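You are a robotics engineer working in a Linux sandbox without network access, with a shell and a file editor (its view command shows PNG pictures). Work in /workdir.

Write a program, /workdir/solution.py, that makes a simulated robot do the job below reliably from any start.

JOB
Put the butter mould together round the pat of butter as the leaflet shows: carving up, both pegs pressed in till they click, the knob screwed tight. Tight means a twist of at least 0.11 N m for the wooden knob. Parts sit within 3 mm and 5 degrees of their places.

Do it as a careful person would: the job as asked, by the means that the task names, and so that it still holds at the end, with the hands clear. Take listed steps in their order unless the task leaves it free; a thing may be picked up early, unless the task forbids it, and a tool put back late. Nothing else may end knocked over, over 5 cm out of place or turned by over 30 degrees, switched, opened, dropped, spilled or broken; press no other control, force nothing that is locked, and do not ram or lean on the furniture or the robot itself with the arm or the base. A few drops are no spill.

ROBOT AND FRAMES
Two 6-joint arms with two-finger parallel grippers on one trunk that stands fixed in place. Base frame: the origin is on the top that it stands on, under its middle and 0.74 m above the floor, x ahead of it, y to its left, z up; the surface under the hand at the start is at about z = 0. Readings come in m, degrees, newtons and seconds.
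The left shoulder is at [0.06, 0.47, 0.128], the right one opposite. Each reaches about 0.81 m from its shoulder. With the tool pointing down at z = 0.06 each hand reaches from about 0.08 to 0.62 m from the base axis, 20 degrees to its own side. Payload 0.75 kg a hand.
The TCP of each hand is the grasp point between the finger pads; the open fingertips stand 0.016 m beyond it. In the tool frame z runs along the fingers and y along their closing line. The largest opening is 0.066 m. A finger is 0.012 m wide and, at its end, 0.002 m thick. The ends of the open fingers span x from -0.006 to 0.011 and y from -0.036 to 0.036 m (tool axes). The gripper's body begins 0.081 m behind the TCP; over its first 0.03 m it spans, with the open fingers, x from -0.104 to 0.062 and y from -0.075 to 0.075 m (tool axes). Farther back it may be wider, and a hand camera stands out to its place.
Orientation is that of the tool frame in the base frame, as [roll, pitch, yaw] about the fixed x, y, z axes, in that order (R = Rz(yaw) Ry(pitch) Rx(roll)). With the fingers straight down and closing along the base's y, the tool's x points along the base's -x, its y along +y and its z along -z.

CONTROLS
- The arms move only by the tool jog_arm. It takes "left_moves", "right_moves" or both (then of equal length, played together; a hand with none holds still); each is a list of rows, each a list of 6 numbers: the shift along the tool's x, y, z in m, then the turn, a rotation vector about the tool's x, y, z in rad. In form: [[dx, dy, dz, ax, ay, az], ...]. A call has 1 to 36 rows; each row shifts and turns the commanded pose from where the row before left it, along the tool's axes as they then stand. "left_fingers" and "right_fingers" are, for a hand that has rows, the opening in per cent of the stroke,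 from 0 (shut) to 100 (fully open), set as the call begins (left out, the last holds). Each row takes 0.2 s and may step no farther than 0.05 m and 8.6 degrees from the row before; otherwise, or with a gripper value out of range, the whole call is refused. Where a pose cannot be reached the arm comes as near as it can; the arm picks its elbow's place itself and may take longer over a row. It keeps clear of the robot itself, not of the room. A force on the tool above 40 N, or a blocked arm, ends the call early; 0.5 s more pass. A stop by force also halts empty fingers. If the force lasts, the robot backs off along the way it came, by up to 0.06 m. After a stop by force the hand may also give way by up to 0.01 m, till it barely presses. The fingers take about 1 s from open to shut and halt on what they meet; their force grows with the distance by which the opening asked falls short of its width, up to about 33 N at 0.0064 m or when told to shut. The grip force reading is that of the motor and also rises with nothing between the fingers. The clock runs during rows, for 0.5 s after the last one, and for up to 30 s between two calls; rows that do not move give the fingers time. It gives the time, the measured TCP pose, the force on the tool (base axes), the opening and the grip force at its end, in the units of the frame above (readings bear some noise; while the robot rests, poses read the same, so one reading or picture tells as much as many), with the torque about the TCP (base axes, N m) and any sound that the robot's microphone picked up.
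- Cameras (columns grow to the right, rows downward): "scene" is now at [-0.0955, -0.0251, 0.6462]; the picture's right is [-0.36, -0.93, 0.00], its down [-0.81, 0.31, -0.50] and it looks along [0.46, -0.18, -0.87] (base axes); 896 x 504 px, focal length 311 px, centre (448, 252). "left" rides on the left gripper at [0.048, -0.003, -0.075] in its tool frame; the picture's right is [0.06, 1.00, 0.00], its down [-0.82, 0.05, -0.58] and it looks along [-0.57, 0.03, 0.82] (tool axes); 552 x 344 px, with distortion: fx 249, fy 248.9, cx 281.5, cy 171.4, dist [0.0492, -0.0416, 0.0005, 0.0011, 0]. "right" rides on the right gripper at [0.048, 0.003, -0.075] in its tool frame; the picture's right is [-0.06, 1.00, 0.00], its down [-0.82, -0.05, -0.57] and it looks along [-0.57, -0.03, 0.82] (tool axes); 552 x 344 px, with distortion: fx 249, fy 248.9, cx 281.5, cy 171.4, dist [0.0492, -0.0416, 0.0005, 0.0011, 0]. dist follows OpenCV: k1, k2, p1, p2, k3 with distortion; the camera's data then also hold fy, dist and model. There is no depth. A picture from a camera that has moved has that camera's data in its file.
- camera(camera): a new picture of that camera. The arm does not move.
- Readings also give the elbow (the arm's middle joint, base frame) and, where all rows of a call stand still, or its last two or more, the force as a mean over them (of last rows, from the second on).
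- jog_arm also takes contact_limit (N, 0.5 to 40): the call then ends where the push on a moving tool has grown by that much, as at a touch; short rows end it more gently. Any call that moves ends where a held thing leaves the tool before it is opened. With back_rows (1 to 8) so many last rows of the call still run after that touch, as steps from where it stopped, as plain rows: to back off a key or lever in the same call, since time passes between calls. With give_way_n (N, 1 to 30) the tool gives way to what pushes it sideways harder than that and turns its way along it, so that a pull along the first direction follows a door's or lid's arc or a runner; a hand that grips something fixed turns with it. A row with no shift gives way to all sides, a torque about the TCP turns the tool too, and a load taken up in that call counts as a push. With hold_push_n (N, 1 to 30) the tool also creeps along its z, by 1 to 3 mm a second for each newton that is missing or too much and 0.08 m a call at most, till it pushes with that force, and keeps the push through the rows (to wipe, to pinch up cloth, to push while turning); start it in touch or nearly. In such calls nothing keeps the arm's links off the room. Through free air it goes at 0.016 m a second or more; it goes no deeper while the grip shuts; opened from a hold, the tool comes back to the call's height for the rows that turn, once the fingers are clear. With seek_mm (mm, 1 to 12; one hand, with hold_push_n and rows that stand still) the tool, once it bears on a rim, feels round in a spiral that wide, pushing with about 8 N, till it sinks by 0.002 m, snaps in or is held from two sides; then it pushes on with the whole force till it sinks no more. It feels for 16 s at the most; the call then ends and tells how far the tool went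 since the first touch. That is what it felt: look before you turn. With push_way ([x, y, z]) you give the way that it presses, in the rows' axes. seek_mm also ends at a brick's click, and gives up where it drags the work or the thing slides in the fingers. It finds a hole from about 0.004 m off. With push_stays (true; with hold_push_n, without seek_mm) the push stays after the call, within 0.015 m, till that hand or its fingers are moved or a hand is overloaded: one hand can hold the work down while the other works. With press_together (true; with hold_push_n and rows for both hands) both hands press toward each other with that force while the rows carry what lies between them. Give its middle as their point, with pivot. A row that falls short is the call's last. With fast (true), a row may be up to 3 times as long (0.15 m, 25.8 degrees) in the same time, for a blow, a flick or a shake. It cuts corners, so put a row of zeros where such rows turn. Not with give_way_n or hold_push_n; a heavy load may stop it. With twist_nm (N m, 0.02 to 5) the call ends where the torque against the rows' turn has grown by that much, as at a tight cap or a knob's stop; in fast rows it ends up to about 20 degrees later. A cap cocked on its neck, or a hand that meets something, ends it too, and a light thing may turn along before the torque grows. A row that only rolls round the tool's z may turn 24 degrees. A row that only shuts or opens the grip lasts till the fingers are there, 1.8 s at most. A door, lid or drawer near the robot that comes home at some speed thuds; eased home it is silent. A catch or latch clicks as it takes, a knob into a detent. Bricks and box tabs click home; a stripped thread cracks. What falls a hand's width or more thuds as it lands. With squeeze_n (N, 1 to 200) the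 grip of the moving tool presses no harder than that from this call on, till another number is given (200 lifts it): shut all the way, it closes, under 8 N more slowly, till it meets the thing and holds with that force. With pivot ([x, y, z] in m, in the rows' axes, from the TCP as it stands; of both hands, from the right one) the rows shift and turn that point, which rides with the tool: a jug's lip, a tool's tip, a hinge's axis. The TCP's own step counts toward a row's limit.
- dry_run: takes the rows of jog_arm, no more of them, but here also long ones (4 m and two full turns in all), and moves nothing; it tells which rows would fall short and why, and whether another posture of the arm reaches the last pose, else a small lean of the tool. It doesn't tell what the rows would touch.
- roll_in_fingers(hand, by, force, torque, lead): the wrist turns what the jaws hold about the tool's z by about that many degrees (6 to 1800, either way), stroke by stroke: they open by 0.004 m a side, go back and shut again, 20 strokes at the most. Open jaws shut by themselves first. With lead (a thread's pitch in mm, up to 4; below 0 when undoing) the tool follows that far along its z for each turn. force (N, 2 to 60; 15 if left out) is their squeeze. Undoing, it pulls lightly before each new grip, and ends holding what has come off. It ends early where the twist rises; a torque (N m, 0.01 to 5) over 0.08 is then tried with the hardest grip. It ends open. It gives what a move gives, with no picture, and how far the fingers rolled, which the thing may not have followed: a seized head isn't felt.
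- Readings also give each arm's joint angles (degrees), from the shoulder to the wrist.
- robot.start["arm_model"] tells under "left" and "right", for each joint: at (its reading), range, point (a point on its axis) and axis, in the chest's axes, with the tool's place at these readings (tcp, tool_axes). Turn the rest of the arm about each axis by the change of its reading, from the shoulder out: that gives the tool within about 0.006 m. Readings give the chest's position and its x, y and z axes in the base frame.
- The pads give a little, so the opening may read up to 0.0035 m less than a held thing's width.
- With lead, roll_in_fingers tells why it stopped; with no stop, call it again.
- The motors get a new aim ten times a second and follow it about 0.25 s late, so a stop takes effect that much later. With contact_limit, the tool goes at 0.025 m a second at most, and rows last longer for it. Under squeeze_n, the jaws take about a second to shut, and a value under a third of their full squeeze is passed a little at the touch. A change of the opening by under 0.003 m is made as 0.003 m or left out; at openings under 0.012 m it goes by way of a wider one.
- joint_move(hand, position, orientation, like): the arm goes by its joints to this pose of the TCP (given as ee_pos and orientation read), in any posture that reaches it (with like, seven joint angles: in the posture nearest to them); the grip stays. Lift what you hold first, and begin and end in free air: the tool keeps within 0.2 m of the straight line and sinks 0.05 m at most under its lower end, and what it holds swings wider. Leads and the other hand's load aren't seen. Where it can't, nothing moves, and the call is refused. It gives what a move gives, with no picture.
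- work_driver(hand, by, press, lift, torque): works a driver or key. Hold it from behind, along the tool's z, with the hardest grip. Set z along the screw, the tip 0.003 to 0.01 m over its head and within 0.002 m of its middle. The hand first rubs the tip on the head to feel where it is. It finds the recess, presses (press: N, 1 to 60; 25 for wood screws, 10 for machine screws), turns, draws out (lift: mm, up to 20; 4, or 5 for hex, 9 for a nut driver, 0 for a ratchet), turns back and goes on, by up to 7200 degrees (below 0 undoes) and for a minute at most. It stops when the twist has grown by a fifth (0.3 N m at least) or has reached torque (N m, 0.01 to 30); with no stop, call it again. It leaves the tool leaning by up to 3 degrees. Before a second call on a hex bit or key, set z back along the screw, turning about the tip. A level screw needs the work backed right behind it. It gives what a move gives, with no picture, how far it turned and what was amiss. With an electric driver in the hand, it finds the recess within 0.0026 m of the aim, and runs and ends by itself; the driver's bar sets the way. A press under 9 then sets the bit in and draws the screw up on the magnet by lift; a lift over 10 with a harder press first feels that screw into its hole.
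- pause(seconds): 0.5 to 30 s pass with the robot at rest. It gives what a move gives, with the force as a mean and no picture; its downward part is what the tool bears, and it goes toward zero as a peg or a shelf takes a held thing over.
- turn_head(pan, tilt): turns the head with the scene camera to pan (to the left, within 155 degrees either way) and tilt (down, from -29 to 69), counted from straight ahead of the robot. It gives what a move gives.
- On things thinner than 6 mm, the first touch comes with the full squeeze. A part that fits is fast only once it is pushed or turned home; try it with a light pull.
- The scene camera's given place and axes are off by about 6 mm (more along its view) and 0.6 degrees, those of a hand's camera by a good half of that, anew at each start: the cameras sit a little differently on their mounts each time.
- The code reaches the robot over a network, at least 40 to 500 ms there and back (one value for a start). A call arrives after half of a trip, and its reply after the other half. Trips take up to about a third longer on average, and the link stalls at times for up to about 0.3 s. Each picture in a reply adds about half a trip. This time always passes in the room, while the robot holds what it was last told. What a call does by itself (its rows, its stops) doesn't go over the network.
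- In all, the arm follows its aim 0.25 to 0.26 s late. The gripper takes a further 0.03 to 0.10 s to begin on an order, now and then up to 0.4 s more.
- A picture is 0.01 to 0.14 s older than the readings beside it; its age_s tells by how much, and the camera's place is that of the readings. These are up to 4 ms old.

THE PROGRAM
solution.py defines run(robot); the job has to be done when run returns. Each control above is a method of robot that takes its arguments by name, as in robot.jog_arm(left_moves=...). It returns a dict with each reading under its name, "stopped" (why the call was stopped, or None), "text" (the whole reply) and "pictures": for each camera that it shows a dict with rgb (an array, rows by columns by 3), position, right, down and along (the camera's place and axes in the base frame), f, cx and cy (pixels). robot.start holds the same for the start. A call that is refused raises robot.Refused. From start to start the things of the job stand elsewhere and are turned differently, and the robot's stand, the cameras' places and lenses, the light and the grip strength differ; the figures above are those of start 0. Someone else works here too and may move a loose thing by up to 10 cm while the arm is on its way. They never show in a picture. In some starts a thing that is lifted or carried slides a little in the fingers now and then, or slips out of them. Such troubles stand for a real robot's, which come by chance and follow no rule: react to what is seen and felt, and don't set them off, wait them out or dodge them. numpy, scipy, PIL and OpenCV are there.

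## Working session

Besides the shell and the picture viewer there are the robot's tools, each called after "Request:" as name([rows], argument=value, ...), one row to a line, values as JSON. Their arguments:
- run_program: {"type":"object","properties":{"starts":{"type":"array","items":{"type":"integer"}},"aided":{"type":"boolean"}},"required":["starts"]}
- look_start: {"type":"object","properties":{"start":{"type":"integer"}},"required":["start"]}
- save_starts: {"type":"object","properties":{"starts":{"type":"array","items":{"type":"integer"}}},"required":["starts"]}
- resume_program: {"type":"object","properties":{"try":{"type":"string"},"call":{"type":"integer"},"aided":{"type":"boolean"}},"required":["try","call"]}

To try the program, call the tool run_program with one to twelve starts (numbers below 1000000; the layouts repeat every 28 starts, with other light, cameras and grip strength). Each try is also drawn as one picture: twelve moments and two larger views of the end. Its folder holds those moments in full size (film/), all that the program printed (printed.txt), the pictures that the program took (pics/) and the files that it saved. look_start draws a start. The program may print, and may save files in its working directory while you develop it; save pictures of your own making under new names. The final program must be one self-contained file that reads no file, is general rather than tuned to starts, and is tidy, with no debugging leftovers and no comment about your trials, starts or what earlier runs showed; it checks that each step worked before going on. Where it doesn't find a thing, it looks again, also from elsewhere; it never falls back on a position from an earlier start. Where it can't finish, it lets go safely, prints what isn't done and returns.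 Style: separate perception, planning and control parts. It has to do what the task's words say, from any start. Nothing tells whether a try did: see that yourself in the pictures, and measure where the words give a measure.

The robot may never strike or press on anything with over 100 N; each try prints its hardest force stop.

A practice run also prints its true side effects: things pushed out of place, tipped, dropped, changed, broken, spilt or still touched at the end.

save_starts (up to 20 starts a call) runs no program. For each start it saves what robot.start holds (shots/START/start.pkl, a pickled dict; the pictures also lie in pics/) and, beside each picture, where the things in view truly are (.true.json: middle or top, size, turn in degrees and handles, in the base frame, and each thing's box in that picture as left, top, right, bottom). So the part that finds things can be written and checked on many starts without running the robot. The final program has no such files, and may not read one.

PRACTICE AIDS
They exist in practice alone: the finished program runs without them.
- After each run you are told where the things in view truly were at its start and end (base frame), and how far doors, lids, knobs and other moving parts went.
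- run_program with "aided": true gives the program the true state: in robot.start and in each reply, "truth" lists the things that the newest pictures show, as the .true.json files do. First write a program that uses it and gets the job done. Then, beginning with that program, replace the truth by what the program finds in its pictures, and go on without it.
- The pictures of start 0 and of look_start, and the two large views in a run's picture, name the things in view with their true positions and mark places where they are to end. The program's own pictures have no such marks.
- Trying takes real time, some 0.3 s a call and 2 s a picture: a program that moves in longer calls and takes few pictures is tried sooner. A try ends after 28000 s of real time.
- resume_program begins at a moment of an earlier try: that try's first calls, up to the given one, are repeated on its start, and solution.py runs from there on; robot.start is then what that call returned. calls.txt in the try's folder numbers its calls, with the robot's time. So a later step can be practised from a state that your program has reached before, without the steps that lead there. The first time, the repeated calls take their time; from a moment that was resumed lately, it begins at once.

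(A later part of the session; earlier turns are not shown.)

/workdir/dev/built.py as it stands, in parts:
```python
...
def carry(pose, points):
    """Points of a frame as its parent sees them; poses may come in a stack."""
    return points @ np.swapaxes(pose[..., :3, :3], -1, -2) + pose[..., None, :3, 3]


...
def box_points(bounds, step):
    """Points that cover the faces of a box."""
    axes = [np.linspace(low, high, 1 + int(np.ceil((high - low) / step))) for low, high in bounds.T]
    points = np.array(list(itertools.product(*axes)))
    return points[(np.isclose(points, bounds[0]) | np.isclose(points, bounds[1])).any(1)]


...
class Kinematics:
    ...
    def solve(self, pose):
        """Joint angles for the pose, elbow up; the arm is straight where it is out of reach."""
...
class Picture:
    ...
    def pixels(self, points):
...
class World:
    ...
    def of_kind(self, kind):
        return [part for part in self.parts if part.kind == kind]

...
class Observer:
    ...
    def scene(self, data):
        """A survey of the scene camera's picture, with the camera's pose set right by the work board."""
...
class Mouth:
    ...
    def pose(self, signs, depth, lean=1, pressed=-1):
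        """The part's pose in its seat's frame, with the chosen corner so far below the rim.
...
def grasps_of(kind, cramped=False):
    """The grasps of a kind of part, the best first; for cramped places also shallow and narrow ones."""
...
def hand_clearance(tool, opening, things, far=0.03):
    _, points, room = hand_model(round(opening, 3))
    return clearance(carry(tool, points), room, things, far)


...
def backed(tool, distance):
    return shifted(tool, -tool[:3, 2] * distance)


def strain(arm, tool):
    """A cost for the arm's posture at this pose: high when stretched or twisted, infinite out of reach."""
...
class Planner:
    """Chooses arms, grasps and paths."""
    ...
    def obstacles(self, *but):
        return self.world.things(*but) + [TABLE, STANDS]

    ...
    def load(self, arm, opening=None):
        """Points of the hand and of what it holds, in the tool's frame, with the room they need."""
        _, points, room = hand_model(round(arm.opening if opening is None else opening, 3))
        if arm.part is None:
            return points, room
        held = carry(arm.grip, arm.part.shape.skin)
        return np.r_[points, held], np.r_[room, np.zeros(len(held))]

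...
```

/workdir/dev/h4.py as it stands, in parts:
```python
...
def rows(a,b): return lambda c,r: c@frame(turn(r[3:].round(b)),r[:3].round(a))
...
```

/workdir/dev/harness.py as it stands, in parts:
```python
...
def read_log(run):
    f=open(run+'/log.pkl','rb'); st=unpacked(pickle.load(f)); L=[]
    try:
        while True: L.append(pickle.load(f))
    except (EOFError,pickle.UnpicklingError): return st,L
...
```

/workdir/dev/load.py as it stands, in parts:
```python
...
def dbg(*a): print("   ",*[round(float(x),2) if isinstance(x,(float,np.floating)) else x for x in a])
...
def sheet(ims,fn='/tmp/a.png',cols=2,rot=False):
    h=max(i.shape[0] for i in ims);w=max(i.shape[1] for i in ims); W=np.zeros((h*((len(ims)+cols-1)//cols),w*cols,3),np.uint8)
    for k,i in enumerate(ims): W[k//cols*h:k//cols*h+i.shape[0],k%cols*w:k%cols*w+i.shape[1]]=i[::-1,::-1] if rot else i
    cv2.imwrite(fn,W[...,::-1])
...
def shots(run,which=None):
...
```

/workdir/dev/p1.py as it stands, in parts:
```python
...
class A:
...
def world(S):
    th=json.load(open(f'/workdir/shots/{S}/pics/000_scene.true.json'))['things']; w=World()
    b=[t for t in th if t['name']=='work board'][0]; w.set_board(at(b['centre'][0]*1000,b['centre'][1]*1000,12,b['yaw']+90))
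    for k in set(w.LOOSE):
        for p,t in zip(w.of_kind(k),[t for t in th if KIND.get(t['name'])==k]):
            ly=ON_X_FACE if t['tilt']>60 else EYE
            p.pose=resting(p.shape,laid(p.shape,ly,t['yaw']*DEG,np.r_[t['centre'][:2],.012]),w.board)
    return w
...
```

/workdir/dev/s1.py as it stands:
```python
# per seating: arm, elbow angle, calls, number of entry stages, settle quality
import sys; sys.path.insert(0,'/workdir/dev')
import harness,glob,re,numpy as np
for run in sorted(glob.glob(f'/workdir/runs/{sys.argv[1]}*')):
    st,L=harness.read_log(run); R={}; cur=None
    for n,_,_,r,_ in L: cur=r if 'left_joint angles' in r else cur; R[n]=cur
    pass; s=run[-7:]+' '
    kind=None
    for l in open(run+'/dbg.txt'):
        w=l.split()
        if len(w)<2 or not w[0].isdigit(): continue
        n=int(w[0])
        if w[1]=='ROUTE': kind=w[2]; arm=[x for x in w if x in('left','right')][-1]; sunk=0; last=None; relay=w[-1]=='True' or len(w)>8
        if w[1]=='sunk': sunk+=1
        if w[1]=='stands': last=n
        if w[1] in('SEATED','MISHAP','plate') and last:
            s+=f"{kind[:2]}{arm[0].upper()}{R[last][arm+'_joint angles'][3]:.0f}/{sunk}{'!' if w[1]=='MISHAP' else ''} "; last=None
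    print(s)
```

View /tmp/a.png

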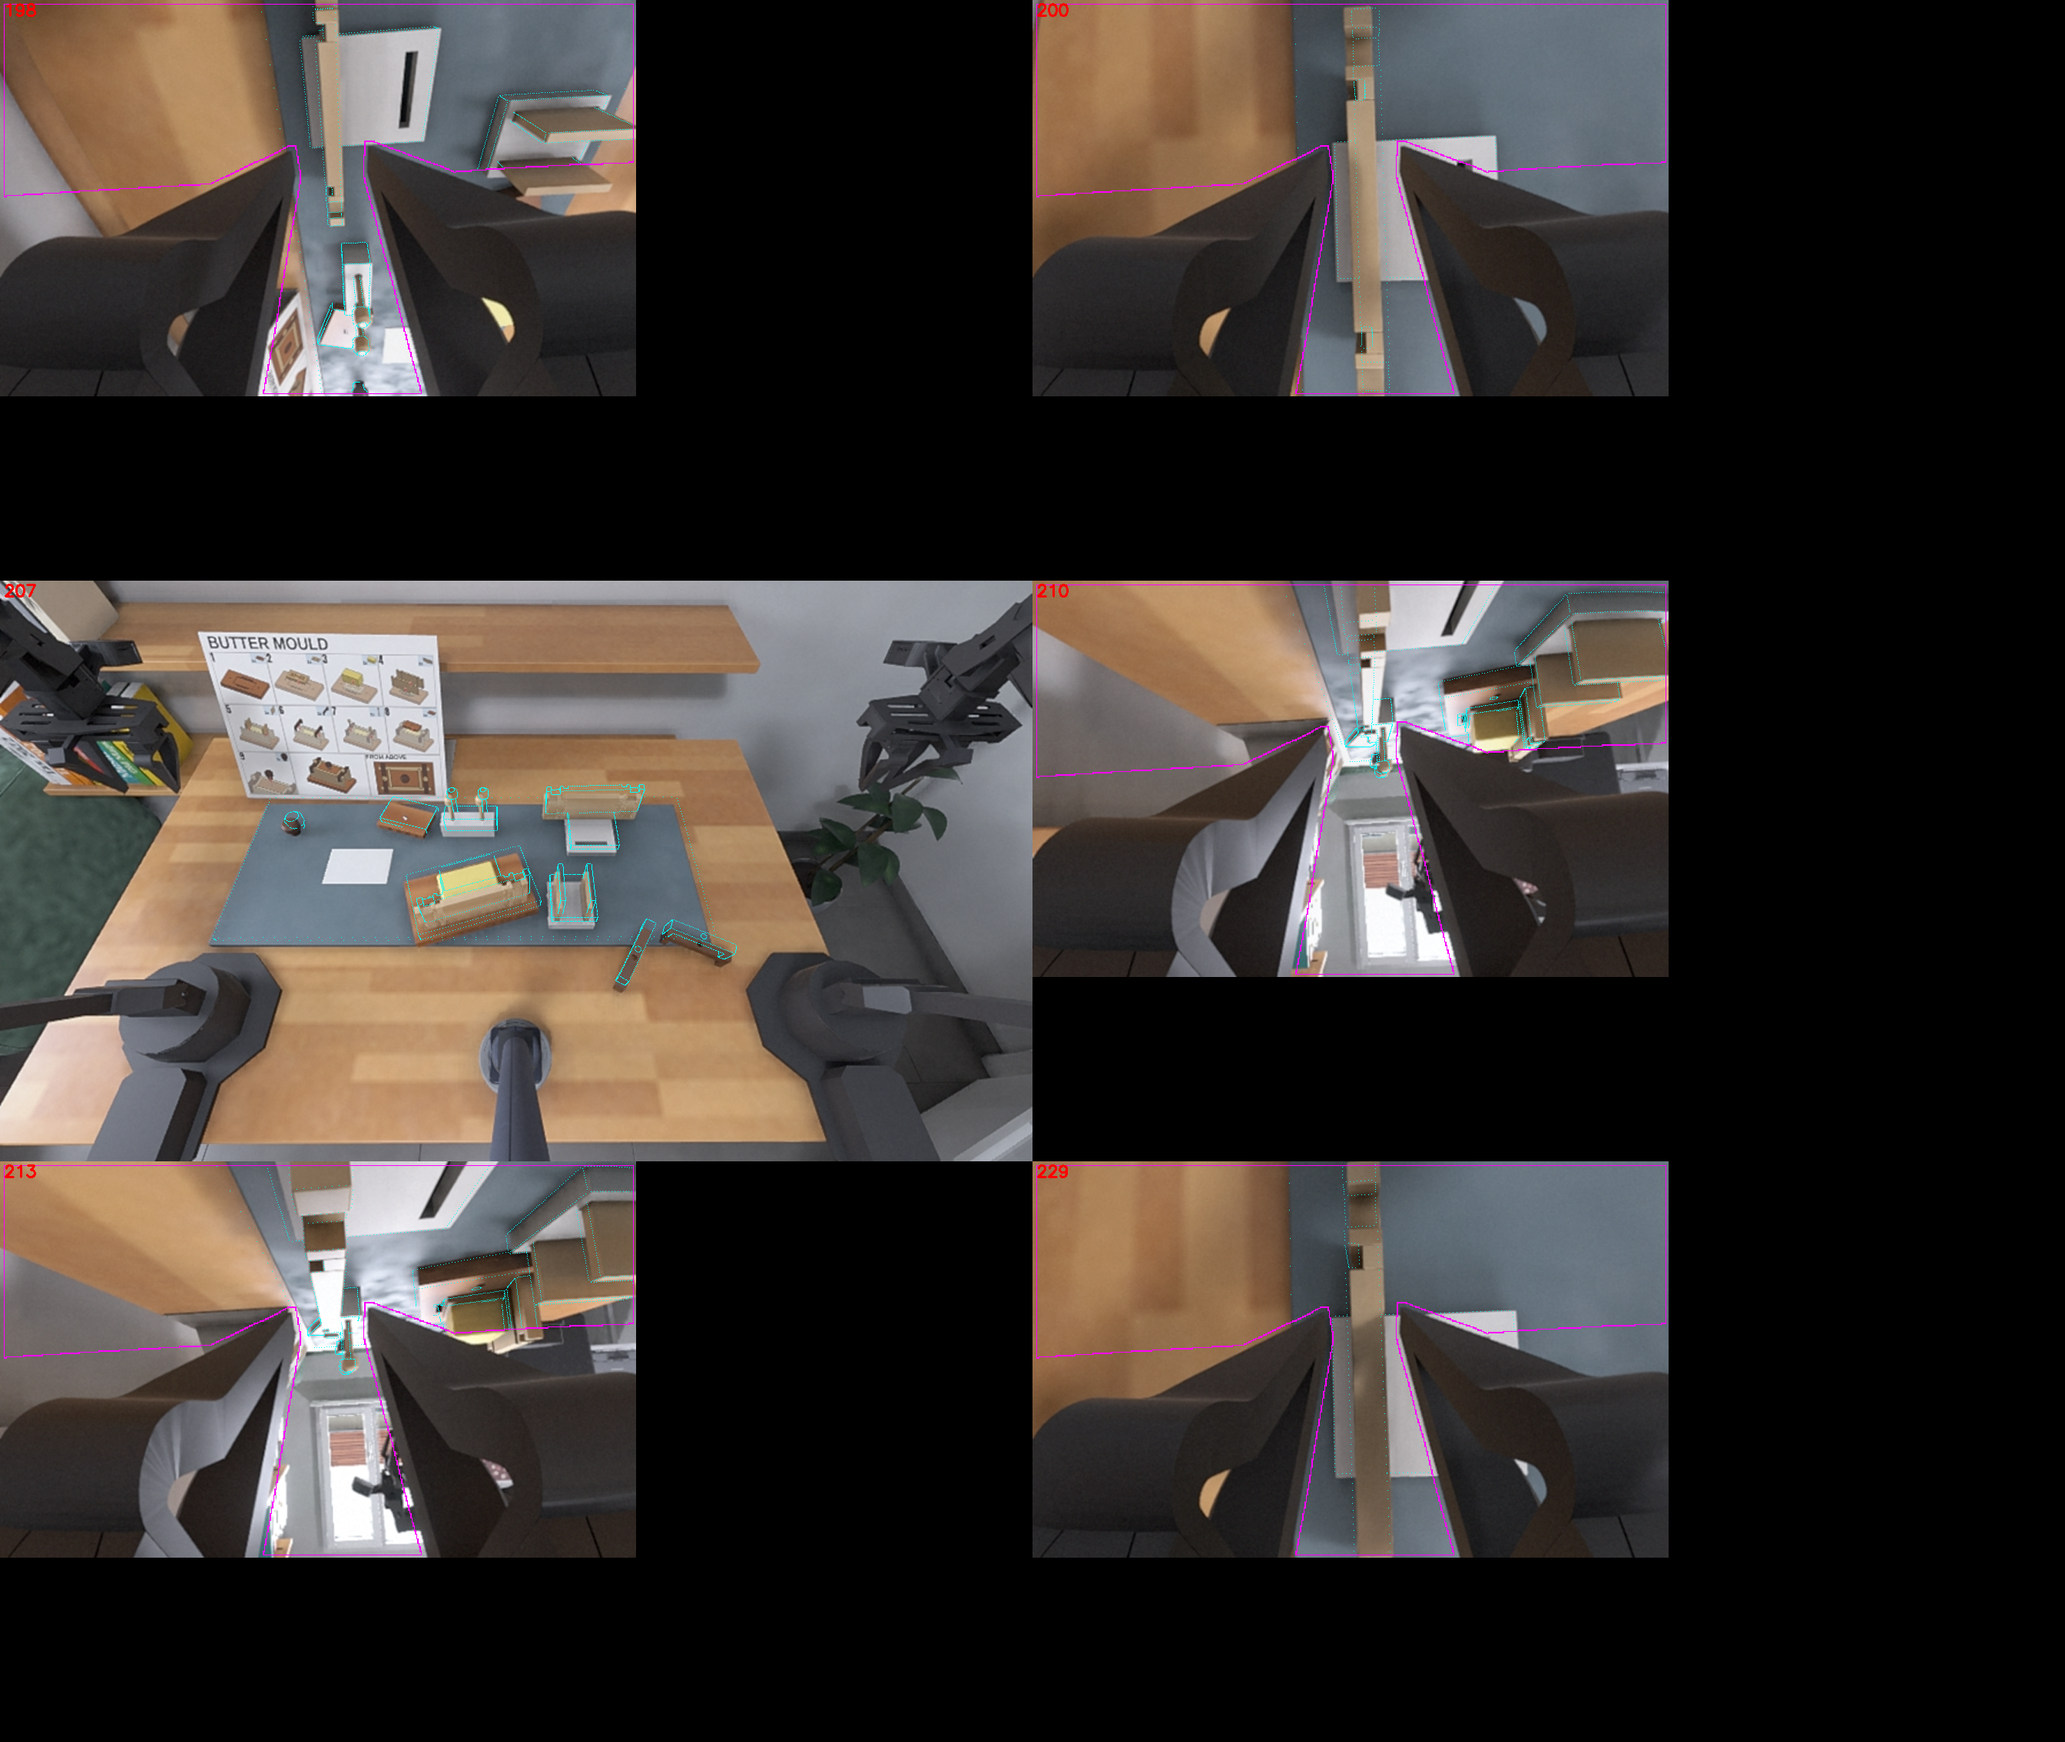

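```bash
cd /workdir && python - <<'E'
import cv2,numpy as np,json
ims=[]
for S in (21,24):
    im=cv2.imread(f'/workdir/shots/{S}/pics/000_scene.png'); ims.append(cv2.resize(im[60:420,100:760],None,fx=1.8,fy=1.8,interpolation=cv2.INTER_CUBIC))
    for t in json.load(open(f'/workdir/shots/{S}/pics/000_scene.true.json'))['things']: print(S,t['name'],np.round(t['centre'],3),t['yaw'],t['tilt'])
cv2.imwrite('/tmp/a.png',np.vstack(ims))
E
ls shots | wc -l; nproc
```

```text
21 butter mould base [ 0.265 -0.01   0.022] -90.0 0
21 carved print block [0.1   0.004 0.006] 99.0 0
21 butter pat [0.301 0.176 0.034] -107.0 0
21 grooved side board [ 0.373 -0.245  0.052] -90.0 0
21 grooved side board [ 0.437 -0.245  0.052] -90.0 0
21 end board [ 0.245 -0.171  0.043] -90.0 0
21 end board [ 0.245 -0.219  0.043] -90.0 0
21 clamp yoke [ 0.25  -0.344  0.029] -44.0 0
21 clamp yoke [ 0.174 -0.382  0.023] -169.0 7
21 press plate [0.434 0.121 0.022] 119.0 0
21 locking peg [0.415 0.018 0.06 ] -90.0 0
21 locking peg [ 0.415 -0.038  0.06 ] -90.0 0
21 wooden knob [0.339 0.366 0.028] -52.0 0
21 work board [ 0.33  -0.01   0.024] -90.0 0
21 butter mould leaflet [0.595 0.26  0.133] -90.0 0
24 butter mould base [0.315 0.09  0.022] -90.0 0
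24 carved print block [0.217 0.341 0.016] -107.0 14
24 butter pat [0.528 0.037 0.032] 80.0 0
24 grooved side board [ 0.423 -0.145  0.052] -90.0 0
24 grooved side board [ 0.487 -0.145  0.052] -90.0 0
24 end board [ 0.295 -0.071  0.043] -90.0 0
24 end board [ 0.295 -0.119  0.043] -90.0 0
24 clamp yoke [0.191 0.006 0.017] 172.0 0
24 clamp yoke [ 0.28  -0.351  0.008] 94.0 90
24 press plate [0.48  0.29  0.022] -90.0 0
24 locking peg [0.465 0.118 0.06 ] -90.0 0
24 locking peg [0.465 0.062 0.06 ] -90.0 0
24 wooden knob [0.358 0.481 0.028] 157.0 0
24 work board [0.38  0.09  0.024] -90.0 0
24 butter mould leaflet [0.645 0.36  0.133] -90.0 0
28
2
```

View /tmp/a.png

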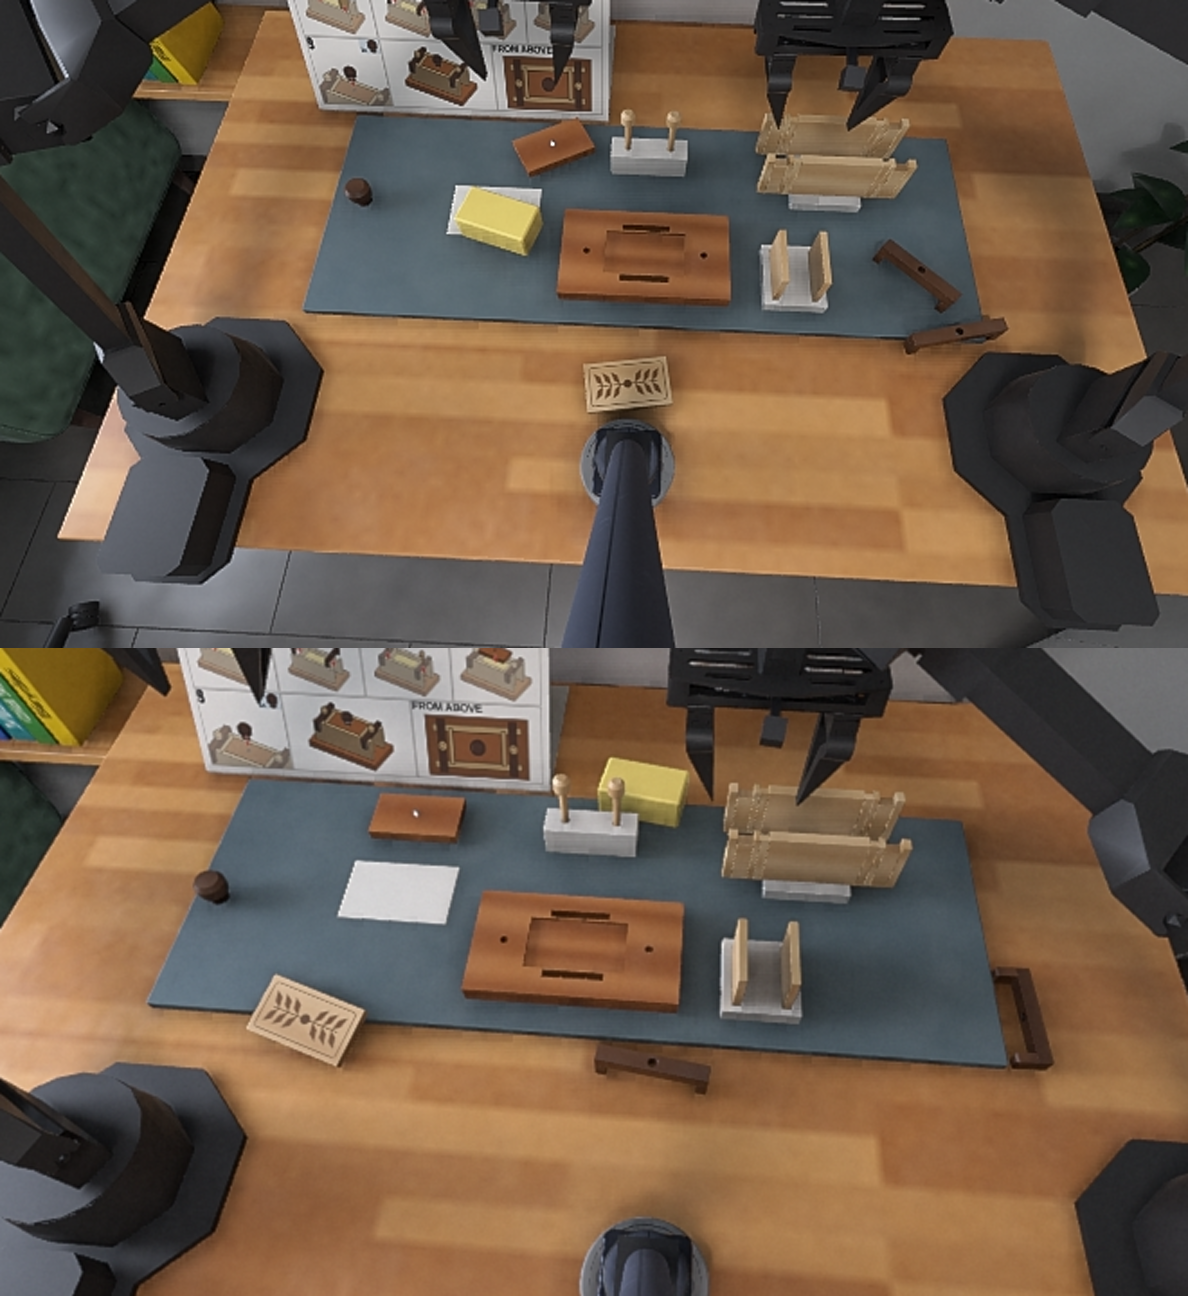

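```bash
cd /workdir && cat > dev/p2.py <<'E'
import sys; sys.argv=sys.argv[:1]
exec(open('/workdir/dev/p1.py').read())
for S,kind,G in ((24,'butter',((0,0,0),-Z,Y,54,21,32,8,70)),(21,'block',((0,0,0),-Z,Y,59,7,42,14,60))):
    w=world(S); arms=[A('left',1),A('right',-1)]; pl=Planner(w,arms); part=w.of_kind(kind)[0]
    GRIPS[kind]=[G]; grasps_of.cache_clear(); rows=[]
    names=['board','leaflet']+[p.kind for p in w.parts if p is not part]+['table','stands']
    for a in arms:
        for g in grasps_of(kind,True):
            tool=part.pose@g.tool; st=strain(a,tool)
            if st<40:
                cl=[min(hand_clearance(backed(tool,b),g.opening,[t]) for b in (0,.015,.035)) for t in pl.obstacles(part)]
                q=a.kinematics.solve(tool)/DEG
                rows.append((-min(cl),a.name,st,q[2],names[int(np.argmin(cl))],np.degrees(np.arcsin(g.tool[0,2])),carry(g.tool,FINGER_END[None])[0]/MM,g.tool[1,1]))
    for r in sorted(rows,key=first)[:14]: dbg(S,-r[0]*1e3,*r[1:])
E
python dev/p2.py
```

```text
    24 -2.09 right 17.14 22.9 side 30.0 [-13.5   0.  -11.1] 1.0
    24 -2.09 right 17.14 22.9 side 30.0 [-13.5   0.  -11.1] 1.0
    24 -2.31 right 2.41 38.81 side 40.0 [  3.21   0.   -10.67] 1.0
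    24 -2.31 right 2.41 38.81 side 40.0 [  3.21   0.   -10.67] 1.0
    24 -2.59 right 4.96 34.49 side 40.0 [ 11.21   0.   -19.07] 1.0
    24 -2.59 right 4.96 34.49 side 40.0 [ 11.21   0.   -19.07] 1.0
    24 -2.59 right 5.74 33.44 side 40.0 [ 11.21   0.   -10.67] 1.0
    24 -2.59 right 5.74 33.44 side 40.0 [ 11.21   0.   -10.67] 1.0
    24 -2.96 right 12.88 26.24 peg 40.0 [ 19.21   0.   -10.67] 1.0
    24 -2.96 right 12.88 26.24 peg 40.0 [ 19.21   0.   -10.67] 1.0
    24 -3.23 right 14.06 25.22 side 30.0 [-13.5   0.  -19.5] 1.0
    24 -3.23 right 14.06 25.22 side 30.0 [-13.5   0.  -19.5] 1.0
    24 -3.38 right 1.3 42.5 side 50.0 [ 27.83   0.   -10.3 ] 1.0
    24 -3.38 right 1.3 42.5 side 50.0 [ 27.83   0.   -10.3 ] 1.0
    21 -0.1 right 4.55 135.65 stands 50.0 [-41.27   0.    -1.9 ] 1.0
    21 -0.1 right 4.55 135.65 stands 50.0 [-41.27   0.    -1.9 ] 1.0
    21 -0.58 right 3.72 129.56 stands 40.0 [-41.27   0.    -2.27] 1.0
    21 -0.58 right 3.72 129.56 stands 40.0 [-41.27   0.    -2.27] 1.0
    21 -0.83 right 3.76 130.97 stands 40.0 [-41.27   0.    -2.27] -1.0
    21 -0.83 right 3.76 130.97 stands 40.0 [-41.27   0.    -2.27] -1.0
    21 -0.88 right 4.59 135.49 stands 50.0 [-40.2   0.   -4.7] 1.0
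    21 -0.88 right 4.59 135.49 stands 50.0 [-40.2   0.   -4.7] 1.0
    21 -1.06 right 1.3 122.26 stands 30.0 [-41.33   0.    -2.7 ] 1.0
    21 -1.06 right 1.3 122.26 stands 30.0 [-41.33   0.    -2.7 ] 1.0
    21 -1.1 right 3.83 130.87 stands 40.0 [-40.37   0.    -5.07] -1.0
    21 -1.1 right 3.83 130.87 stands 40.0 [-40.37   0.    -5.07] -1.0
    21 -1.35 right 1.84 123.9 stands 30.0 [-41.33   0.    -2.7 ] -1.0
    21 -1.35 right 1.84 123.9 stands 30.0 [-41.33   0.    -2.7 ] -1.0
```

```bash
cd /workdir && cat > dev/pole.py <<'E'
exec(open('/workdir/dev/load.py').read()); import harness,built
P=np.array([[0,0,.0],[0,0,.1],[0,0,.2],[0.04,0,0.02]])
c=[]
for run in ('050_start41','050_start35','050_start50'):
    st,L=harness.read_log('/workdir/runs/'+run)
    for n,name,kw,r,snap in L:
        if name=='camera' and kw['camera']!='scene' and n>60:
            d=r['pictures'][kw['camera']]; R=np.array([d['right'],d['down'],d['along']]).T
            l=(P-d['position'])@R; u=l[:,:2]/l[:,2:]*249+[281,171]
            if (l[:,2]>0).all() and (u[:,0]>20).all() and (u[:,0]<530).all() and (u[:,1]>5).all() and (u[:,1]<170).all(): c.append((round(l[0,2],3),run,n,np.round(d['position'],2)))
for x in sorted(c,key=lambda x:x[0])[:30]: print(x)
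E
python dev/pole.py
```

```text
(no output)
```

```bash
cd /workdir && sed -i 's/(u\[:,1\]<170).all()/(u[:,1]<340).all()/; s/(u\[:,0\]>20).all() and (u\[:,0\]<530).all()/(u[:,0]>0).all() and (u[:,0]<550).all()/' dev/pole.py && python dev/pole.py | head -12; cat > dev/pole2.py <<'E'
exec(open('/workdir/dev/load.py').read()); import harness,built
d=shots('050_start40',[207]); p,a,job=d[207]; s=job.observer.scene({'rgb':p.rgb,'f':p.focal[0],'cx':p.centre[0],'cy':p.centre[1],'right':p.pose[:3,0],'down':p.pose[:3,1],'along':p.pose[:3,2],'position':p.pose[:3,3]}); p=s.picture
print(p.pose)
sc=7; im=cv2.resize((255*(p.rgb/255.)**.6).astype(np.uint8),None,fx=sc,fy=sc,interpolation=cv2.INTER_CUBIC)
for x in np.arange(-.06,.101,.02):
  for y in np.arange(-.08,.081,.02):
    u=(p.pixels(np.array([[x,y,0]]))[0]+.5)*sc-.5; cv2.circle(im,tuple(u.round().astype(int)),3,(0,255,255) if abs(x)+abs(y)>1e-6 else (255,0,0),-1)
sheet([im[350*sc:504*sc,390*sc:510*sc]],cols=1)
E
python dev/pole2.py
```

```text
(np.float64(0.362), '050_start41', 426, array([0.44, 0.16, 0.16]))
(np.float64(0.362), '050_start41', 431, array([0.44, 0.16, 0.16]))
(np.float64(0.362), '050_start41', 434, array([0.44, 0.16, 0.16]))
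(np.float64(0.362), '050_start41', 439, array([0.44, 0.16, 0.16]))
(np.float64(0.363), '050_start41', 399, array([0.44, 0.16, 0.16]))
(np.float64(0.363), '050_start41', 402, array([0.44, 0.16, 0.16]))
(np.float64(0.363), '050_start41', 407, array([0.44, 0.16, 0.16]))
(np.float64(0.363), '050_start41', 410, array([0.44, 0.16, 0.16]))
(np.float64(0.363), '050_start41', 414, array([0.44, 0.16, 0.16]))
(np.float64(0.363), '050_start41', 420, array([0.44, 0.16, 0.16]))
(np.float64(0.363), '050_start41', 423, array([0.44, 0.16, 0.16]))
(np.float64(0.391), '050_start35', 286, array([ 0.38, -0.12,  0.12]))
[[ 0.   -0.85  0.53 -0.08]
 [-1.   -0.   -0.   -0.  ]
 [ 0.01 -0.53 -0.85  0.65]
 [ 0.    0.    0.    1.  ]]
```

```bash
cd /workdir && cp /tmp/a.png /tmp/b.png; cat > dev/pole3.py <<'E'
exec(open('/workdir/dev/load.py').read()); import harness,built
ims=[]
for run,n in (('050_start41',426),('050_start35',286)):
    p,a,job=shots(run,[n])[n]; sc=3
    im=cv2.resize((255*(p.rgb/255.)**.6).astype(np.uint8),None,fx=sc,fy=sc,interpolation=cv2.INTER_CUBIC)
    for b in STANDS[0].boxes[:3]:
        for u in (p.pixels(box_points(b,.01))+.5)*sc-.5: cv2.circle(im,tuple(u.round().astype(int)),1,(0,255,255),-1)
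    ims.append(im)
sheet(ims,cols=1)
E
python dev/pole3.py
```

```text
(no output)
```

View /tmp/a.png

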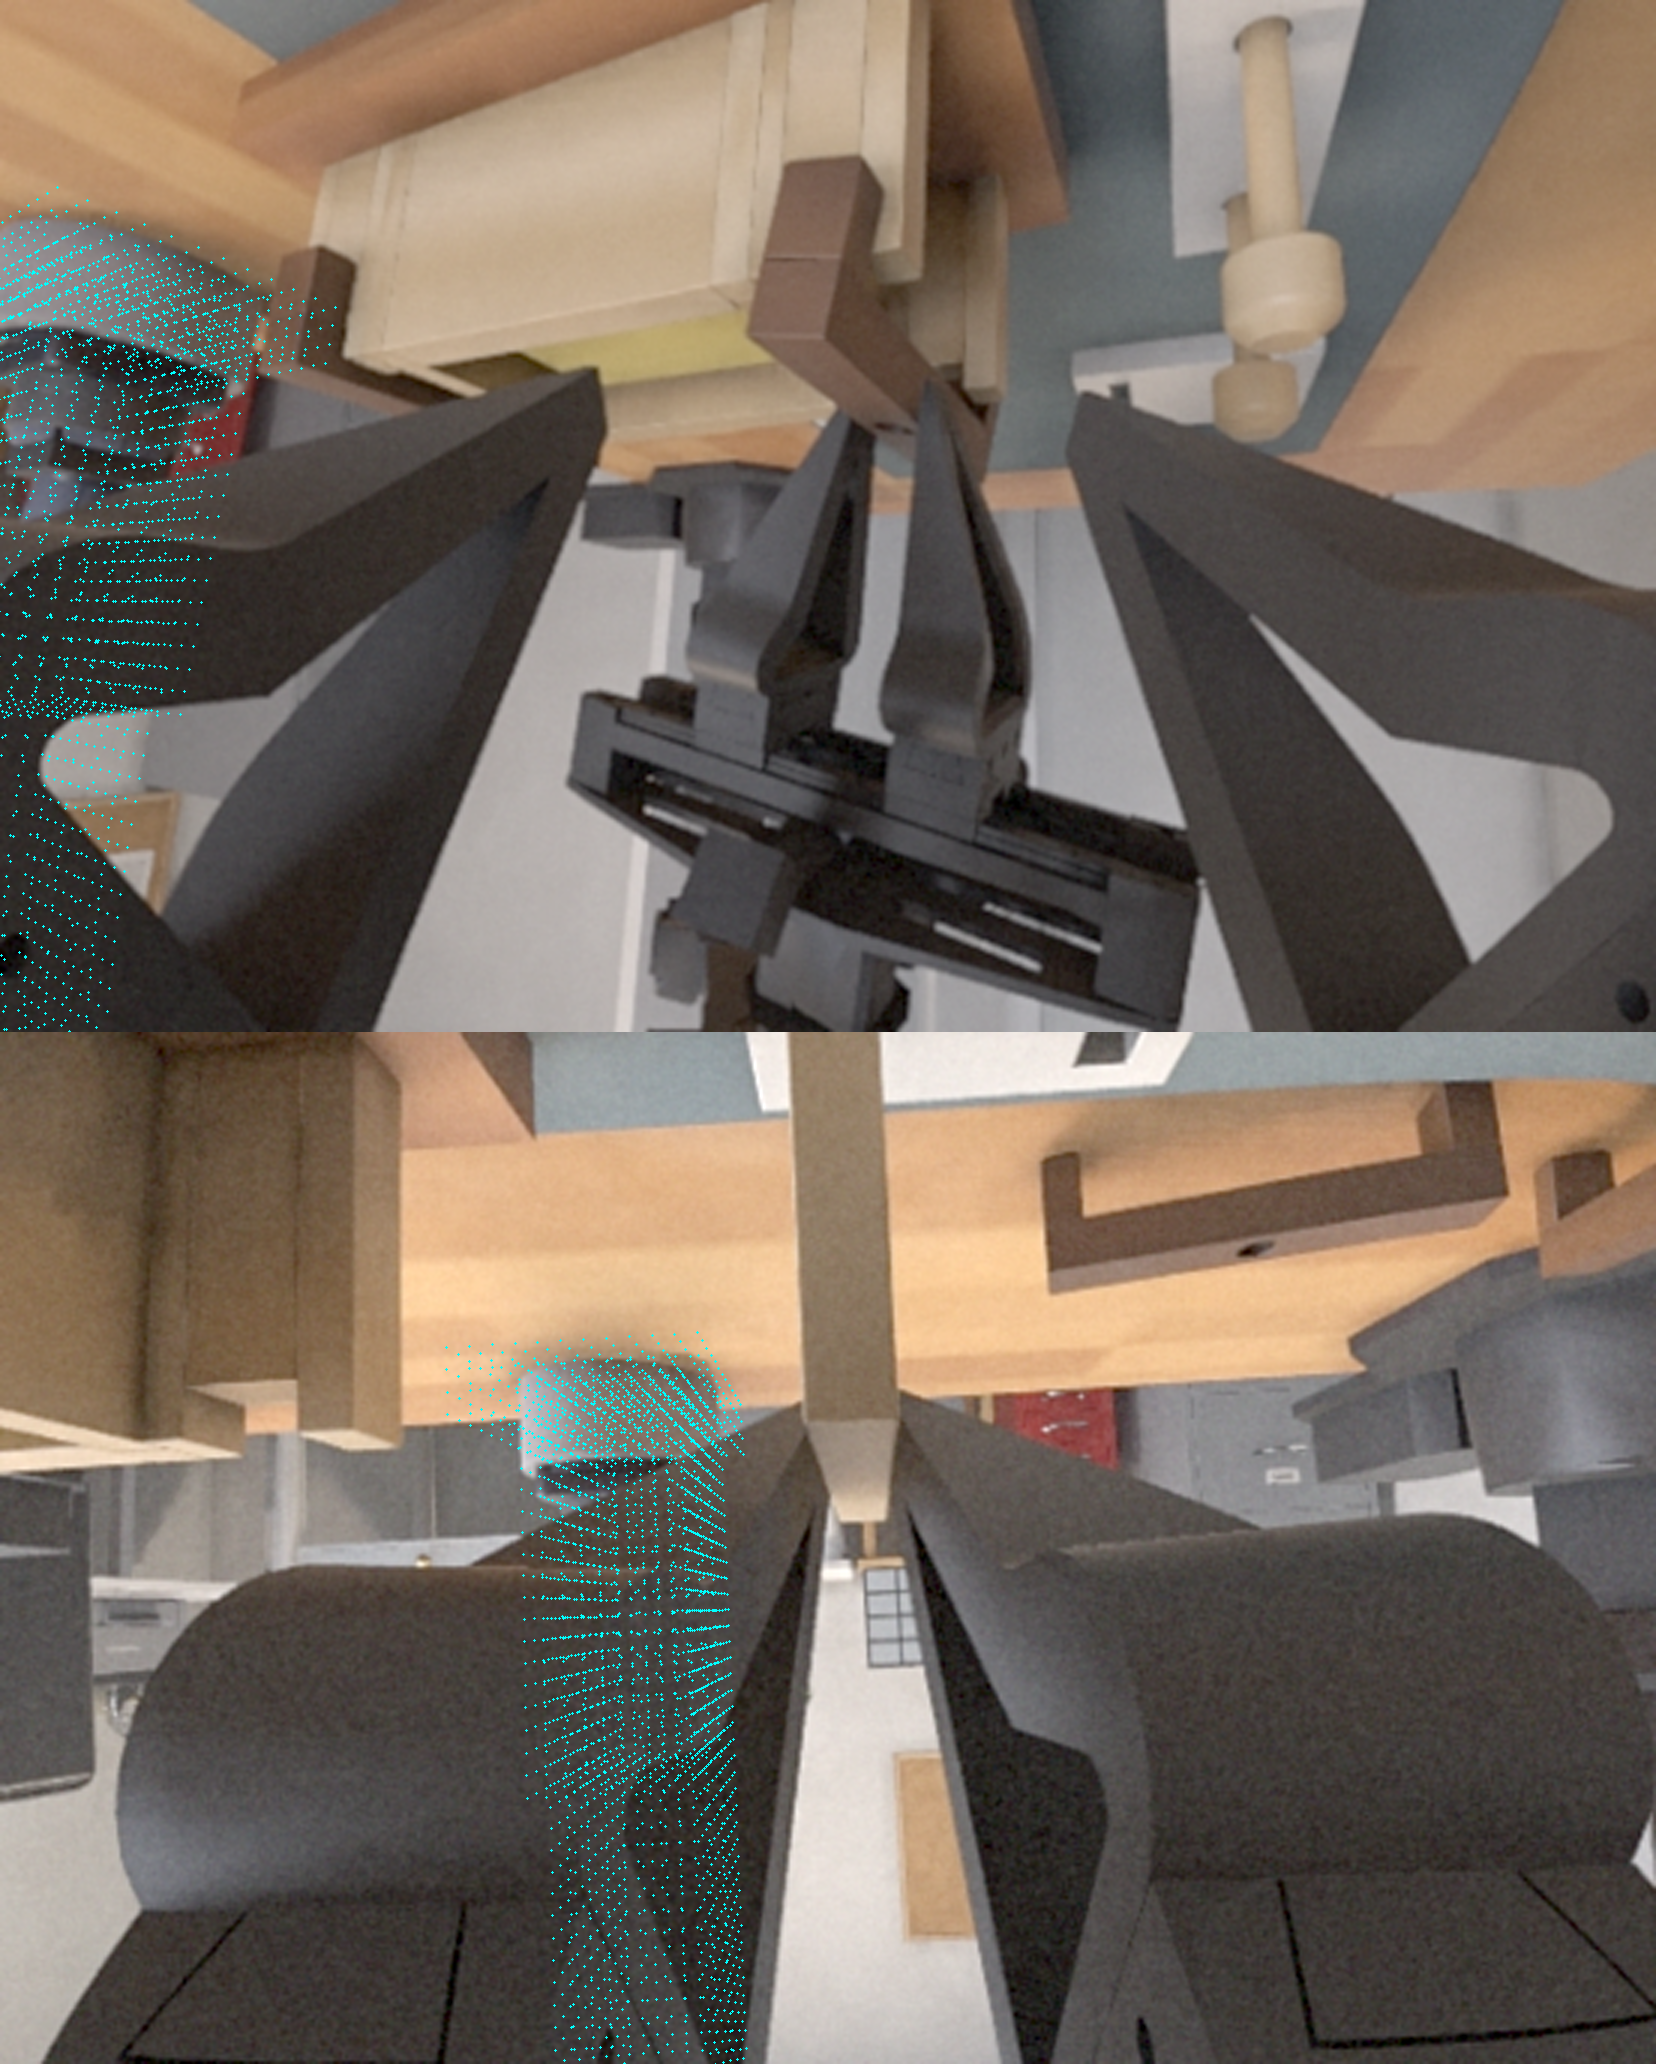

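View /tmp/b.png

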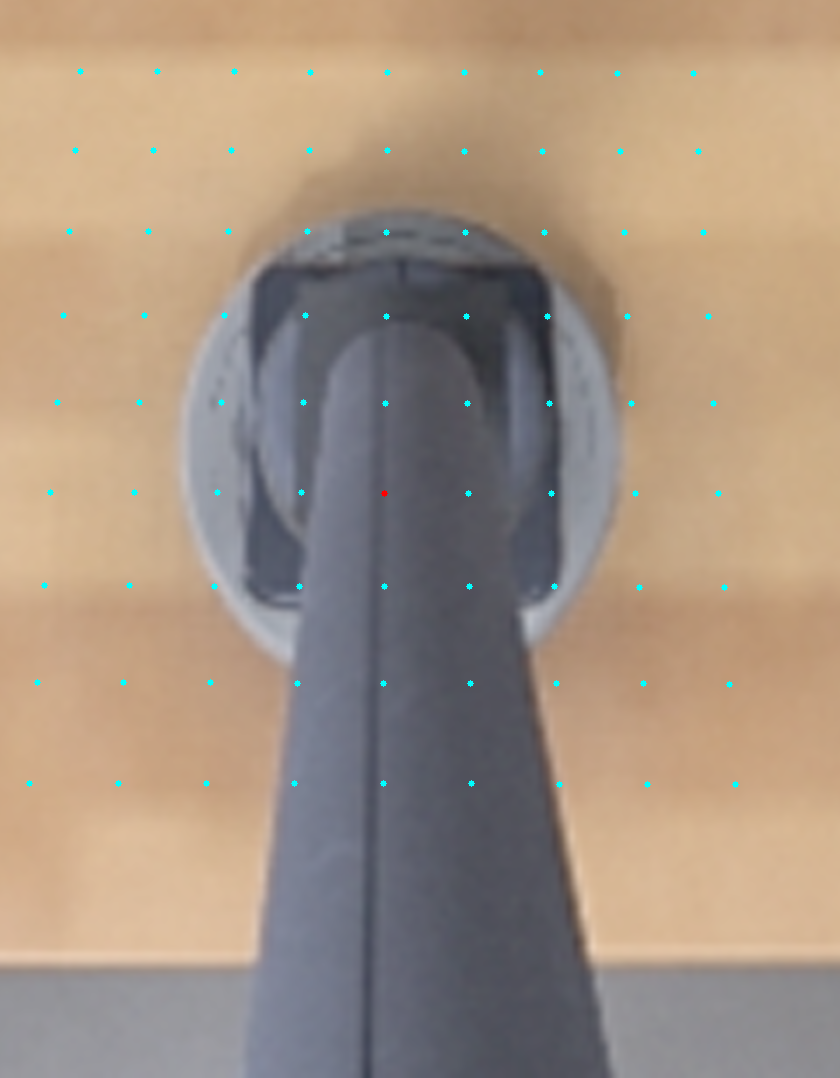

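```bash
cd /workdir && awk '$1<=140' runs/050_start36/dbg.txt | grep -v "anchored\|settle" | cut -c1-160 | grep -v confirm | head -70; python dev/s1.py 050 | cut -c1-260
```

```text
8 find base 1.33 [319.51 -57.69  32.23   0.07  -0.27  90.25]
8 find butter 1.5 [385.71 143.71  52.01  -0.67   0.32  89.08]
8 find plate 1.32 [485.96 143.45  23.98  -0.23  -0.21  89.89]
8 find block 1.37 [253.58 192.14  23.9   -0.02   0.14  32.44]
8 find yoke 0.98 [ 230.18 -414.53   40.47   -5.53   -5.98  100.43]
8 find yoke 0.98 [ 211.47 -331.95   40.43   -5.97   -4.63   80.9 ]
8 find knob 1.0 [310.93 351.76  44.     0.04  -0.28  -0.  ]
8 mount 0.95 [-0.53  2.54  2.15  0.34 -0.03  0.02]
11 calibrate left 0.84 [ -7.58 -10.95   5.98  -2.08   0.15   0.35]
14 calibrate left 0.78 [-1.09 -0.06 -1.03  0.03  0.01 -0.2 ]
17 calibrate left 0.94 [58.08  5.52  1.38 -0.1   0.15  2.71]
20 calibrate left 0.36 [45.91 10.21  3.58  1.05  1.04 -0.02]
23 calibrate left 0.88 [57.94  3.63  0.43  0.02  0.05  2.47]
25 mount 0.94 [ 2.59 -0.61  0.13 -0.07  0.24 -0.27]
28 calibrate right 0.35 [50.93 19.96 -0.84  2.49 -0.16  4.62]
31 calibrate right 0.93 [42.31 39.64 12.01  1.37 -2.12  6.24]
34 calibrate right 0.85 [-45.51  22.03   1.84  -4.4    5.37   3.76]
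37 calibrate right 0.51 [ 3.86 -0.6  -0.27 -0.4   0.16  0.19]
40 calibrate right 0.9 [ 1.57  1.44  0.43  0.11 -0.43  0.09]
43 calibrate right 0.9 [-1.37 -1.41 -0.42 -0.23 -0.05  0.07]
46 calibrate right 0.89 [ 0.88 -1.99 -0.93 -0.47  0.15 -0.07]
50 find base 1.3 [435.55 -49.49  32.18   0.09   0.05  92.96]
50 MISHAP the hands' cameras do not see the base where it was
54 mount 0.95 [-0.53  2.54  2.15  0.34 -0.03  0.02]
57 calibrate left 0.25 [-49.29 -16.15 -11.39   5.04  -1.     0.76]
60 calibrate left 0.25 [-43.97  15.21  16.    -0.46   0.61  -2.24]
63 calibrate left 0.39 [-49.63 -11.5    1.69  -2.16   0.79  -0.68]
66 calibrate left 0.19 [ 47.6  -30.15  13.76  -0.24  -0.88   8.81]
69 calibrate left 0.23 [-29.83 -10.36   4.29  -0.79  -1.14   0.37]
71 mount 0.94 [ 2.59 -0.61  0.13 -0.07  0.24 -0.27]
74 calibrate right 0.92 [-52.98  -5.23  -4.36  -1.72  -2.8   -1.58]
77 calibrate right 0.92 [-5.19  1.62  0.12  0.89  0.2   0.31]
80 calibrate right 0.94 [-1.29  1.16  0.54 -0.1   0.    0.  ]
83 calibrate right 0.63 [ 3.46 -0.31  1.29 -0.19 -0.44 -0.1 ]
86 calibrate right 0.88 [ 1.08  1.08  0.69 -0.03 -0.38 -0.  ]
89 calibrate right 0.91 [-1.77 -0.94 -0.22 -0.15  0.03  0.03]
93 MISHAP the hands' cameras do not see the base where it was
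97 mount 0.95 [-0.53  2.54  2.15  0.34 -0.03  0.02]
100 calibrate left 0.8 [-3.24 -7.98  5.99 -2.02 -0.04  1.57]
103 calibrate left 0.87 [ 0.05  0.37 -1.23 -0.07 -0.32 -0.02]
106 calibrate left 0.91 [ 0.14 -1.06  0.85 -0.17  0.1   0.17]
109 calibrate left 0.85 [ 0.02  0.02  0.13 -0.05  0.02  0.03]
112 calibrate left 0.84 [-0.09  0.05  0.1  -0.06  0.11 -0.02]
114 mount 0.94 [ 2.59 -0.61  0.13 -0.07  0.24 -0.27]
117 calibrate right 0.87 [14.17 -4.78 -0.9  -1.51 -2.99 -0.95]
120 calibrate right 0.93 [-2.01 -0.63 -2.23  0.22  0.5   0.41]
123 calibrate right 0.9 [-1.63  1.97  1.5  -0.23  0.02  0.06]
126 calibrate right 0.64 [ 3.43 -0.18  1.4  -0.15 -0.5  -0.15]
129 calibrate right 0.88 [ 0.69  1.38  0.62 -0.18 -0.23  0.  ]
132 calibrate right 0.9 [-1.55 -0.78 -0.18 -0.09  0.14  0.06]
136 [ck cal call 136 t=330 real 307 robot 115 cpu 59]
138 ROUTE block 2.59 left -0.94 False
start33 blL53/2 buL63/0 siR60/2 
start35 blL74/2 buL71/0 siR61/2 siR63/2 enR52/2 enR33/3 yoR66/4 yoL89/4 peL100/0 peL78/0 plL70/2 knL64/0 
start36 blL57/9 buL51/0 siR69/2 siR76/2 enR76/2 enR32/3 yoR72/4 yoR51/4 peR82/0 peR56/0 plL35/2 knR56/0 
start37 blL50/2 buL53/0 siR89/2 siR79/2 enR77/2 enR69/2 yoR85/4 yoR68/4 peR88/0 peR84/0 plR80/2 knR76/0 
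start38 blL55/2 buL49/0 siR82/2 siR68/2 enR58/2 enR67/3 yoR72/4 yoR61/4 peR89/0 peR90/0 plL41/2 knR64/0 
start40 blL91/2 buL88/0 siR54/2 
start41 blL61/2 buL55/0 siR67/2 siR72/2 enR57/2 enR45/2 yoR64/4 yoR52/6 peR82/0 peL77/0 plL53/2 knL50/0 
start43 blL57/2 buL53/0 siR76/2 siR76/2 enR82/2 enR47/3 yoR81/4 yoL64/4 peR91/0 peR66/0 plL45/8 
start45 blL84/2 buL81/0 siR43/2 siR65/2 enR38/4 enR41/2 yoR53/4 yoL70/4 peL96/0 peL97/0 plL80/2 knL76/0 
start48 blL59/3 buL54/0 siR84/2 siR80/5 enR75/2 enR66/2 yoR69/4 yoL61/4 peR84/0 peR82/0 plL40/2 knR72/0 
start50 blL60/2 buL56/0 siR74/2 siR71/2 enR77/2 enR45/3 yoR86/4 yoL70/4 peR88/0 peR62/0 plL43/2 knR62/0 
start54 blL73/2 buL68/0 siR77/2 siL106/3 enR57/2 enR56/2 yoR62/4 yoR80/4 peL82/0 peR78/0 plL65/2 knL63/0 
```

```bash
cd /workdir && sed -n 1,104p src/a_geometry.py; cat dev/sub.py; cat dev/build.py
```

```text
"""Assembles the butter mould with two arms, as its leaflet shows.

The file has five parts: geometry, the models of the things, perception,
planning, and control. Poses are 4 x 4 matrices in the base frame, in metres.
"""
import contextlib
import copy
import functools
import itertools

import cv2
import numpy as np
from scipy.optimize import least_squares, linprog
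from scipy.spatial import cKDTree
from scipy.spatial.transform import Rotation

# ======================================================================
# Geometry
# ======================================================================

MM = 1e-3
DEG = np.pi / 180
EYE = np.eye(3)
X, Y, Z = EYE


class Trouble(Exception):
    """A step that did not work out."""


def turn(vector):
    return Rotation.from_rotvec(vector).as_matrix()


def turn_vector(rotation):
    return Rotation.from_matrix(rotation).as_rotvec()


def frame(rotation=EYE, position=(0, 0, 0)):
    pose = np.eye(4)
    pose[:3, :3], pose[:3, 3] = rotation, position
    return pose


def at(x, y, z, yaw=0):
    """A level pose, from millimetres and degrees."""
    return frame(turn(Z * yaw * DEG), np.array([x, y, z]) * MM)


def inverse(pose):
    return frame(pose[:3, :3].T, -pose[:3, :3].T @ pose[:3, 3])


def carry(pose, points):
    """Points of a frame as its parent sees them; poses may come in a stack."""
    return points @ np.swapaxes(pose[..., :3, :3], -1, -2) + pose[..., None, :3, 3]


def nudged(pose, change):
    """The pose shifted and turned about its own origin, along its parent's axes."""
    return frame(turn(change[3:]) @ pose[:3, :3], pose[:3, 3] + change[:3])


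def shifted(pose, shift):
    return frame(pose[:3, :3], pose[:3, 3] + shift)


def difference(pose, other):
    """The change by which `nudged` takes `other` to `pose`."""
    return np.r_[pose[:3, 3] - other[:3, 3], turn_vector(pose[:3, :3] @ other[:3, :3].T)]


def lever(arm):
    """Turns a change of a pose into the change of a pose that is fixed to it, so far off."""
    return np.block([[EYE, np.cross(arm, EYE)], [0 * EYE, EYE]])


def apart(pose, other):
    change = difference(pose, other)
    return np.linalg.norm(change[:3]), np.linalg.norm(change[3:])


def line(start, end, step, twist=None):
    """Evenly spaced poses after `start` and up to `end`."""
    count = int(max(np.divide(apart(end, start), [step, twist or step / MM * 0.4 * DEG]))) + 1
    return [nudged(start, difference(end, start) * (k + 1) / count) for k in range(count)]


def unit(vectors):
    return vectors / (np.linalg.norm(vectors, axis=-1, keepdims=True) + 1e-12)


def span(reach, step):
    count = int(round(reach / step))
    return np.arange(-count, count + 1) * step


def spread(shift, tilt):
    """Six standard deviations from millimetres and degrees, one or three of each."""
    return np.r_[np.broadcast_to(shift, 3) * MM, np.broadcast_to(tilt, 3) * DEG]


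def box(x0, x1, y0, y1, z0, z1):
    """Lower and upper corner of a box, from millimetres."""
def sub(fn,a,b,n=1):
    fn='/workdir/src/'+fn; s=open(fn).read(); assert s.count(a)>=1,(fn,a); open(fn,'w').write(s.replace(a,b,n))
def between(fn,a,b,new):
    fn='/workdir/src/'+fn; s=open(fn).read(); i=s.index(a); j=s.index(b,i) if b else len(s); open(fn,'w').write(s[:i]+new+s[j:])
import glob,sys,re
src=''.join(open(f).read() for f in sorted(glob.glob('/workdir/src/[a-z]_*.py')))
DBG='''
QUIET=[False]; OUT=[None]; CALL=[0]
def dbg(*a):
    if not QUIET[0]: print(CALL[0],*[round(float(x),2) if isinstance(x,(float,np.floating)) else x for x in a],file=OUT[0])
'''
open('/workdir/dev/built.py','w').write(src+DBG)
final=re.sub(r'(?m)^ *dbg\(.*\n','',src)
compile(src,'built','exec'); compile(final,'final','exec'); open('/workdir/dev/final.py','w').write(final)
if len(sys.argv)>1 and sys.argv[1]=='final': open('/workdir/solution.py','w').write(final)
else: open('/workdir/solution.py','w').write("import sys\nsys.path.insert(0,'/workdir/dev')\nimport harness\ndef run(robot):\n    harness.run(robot)\n")
```

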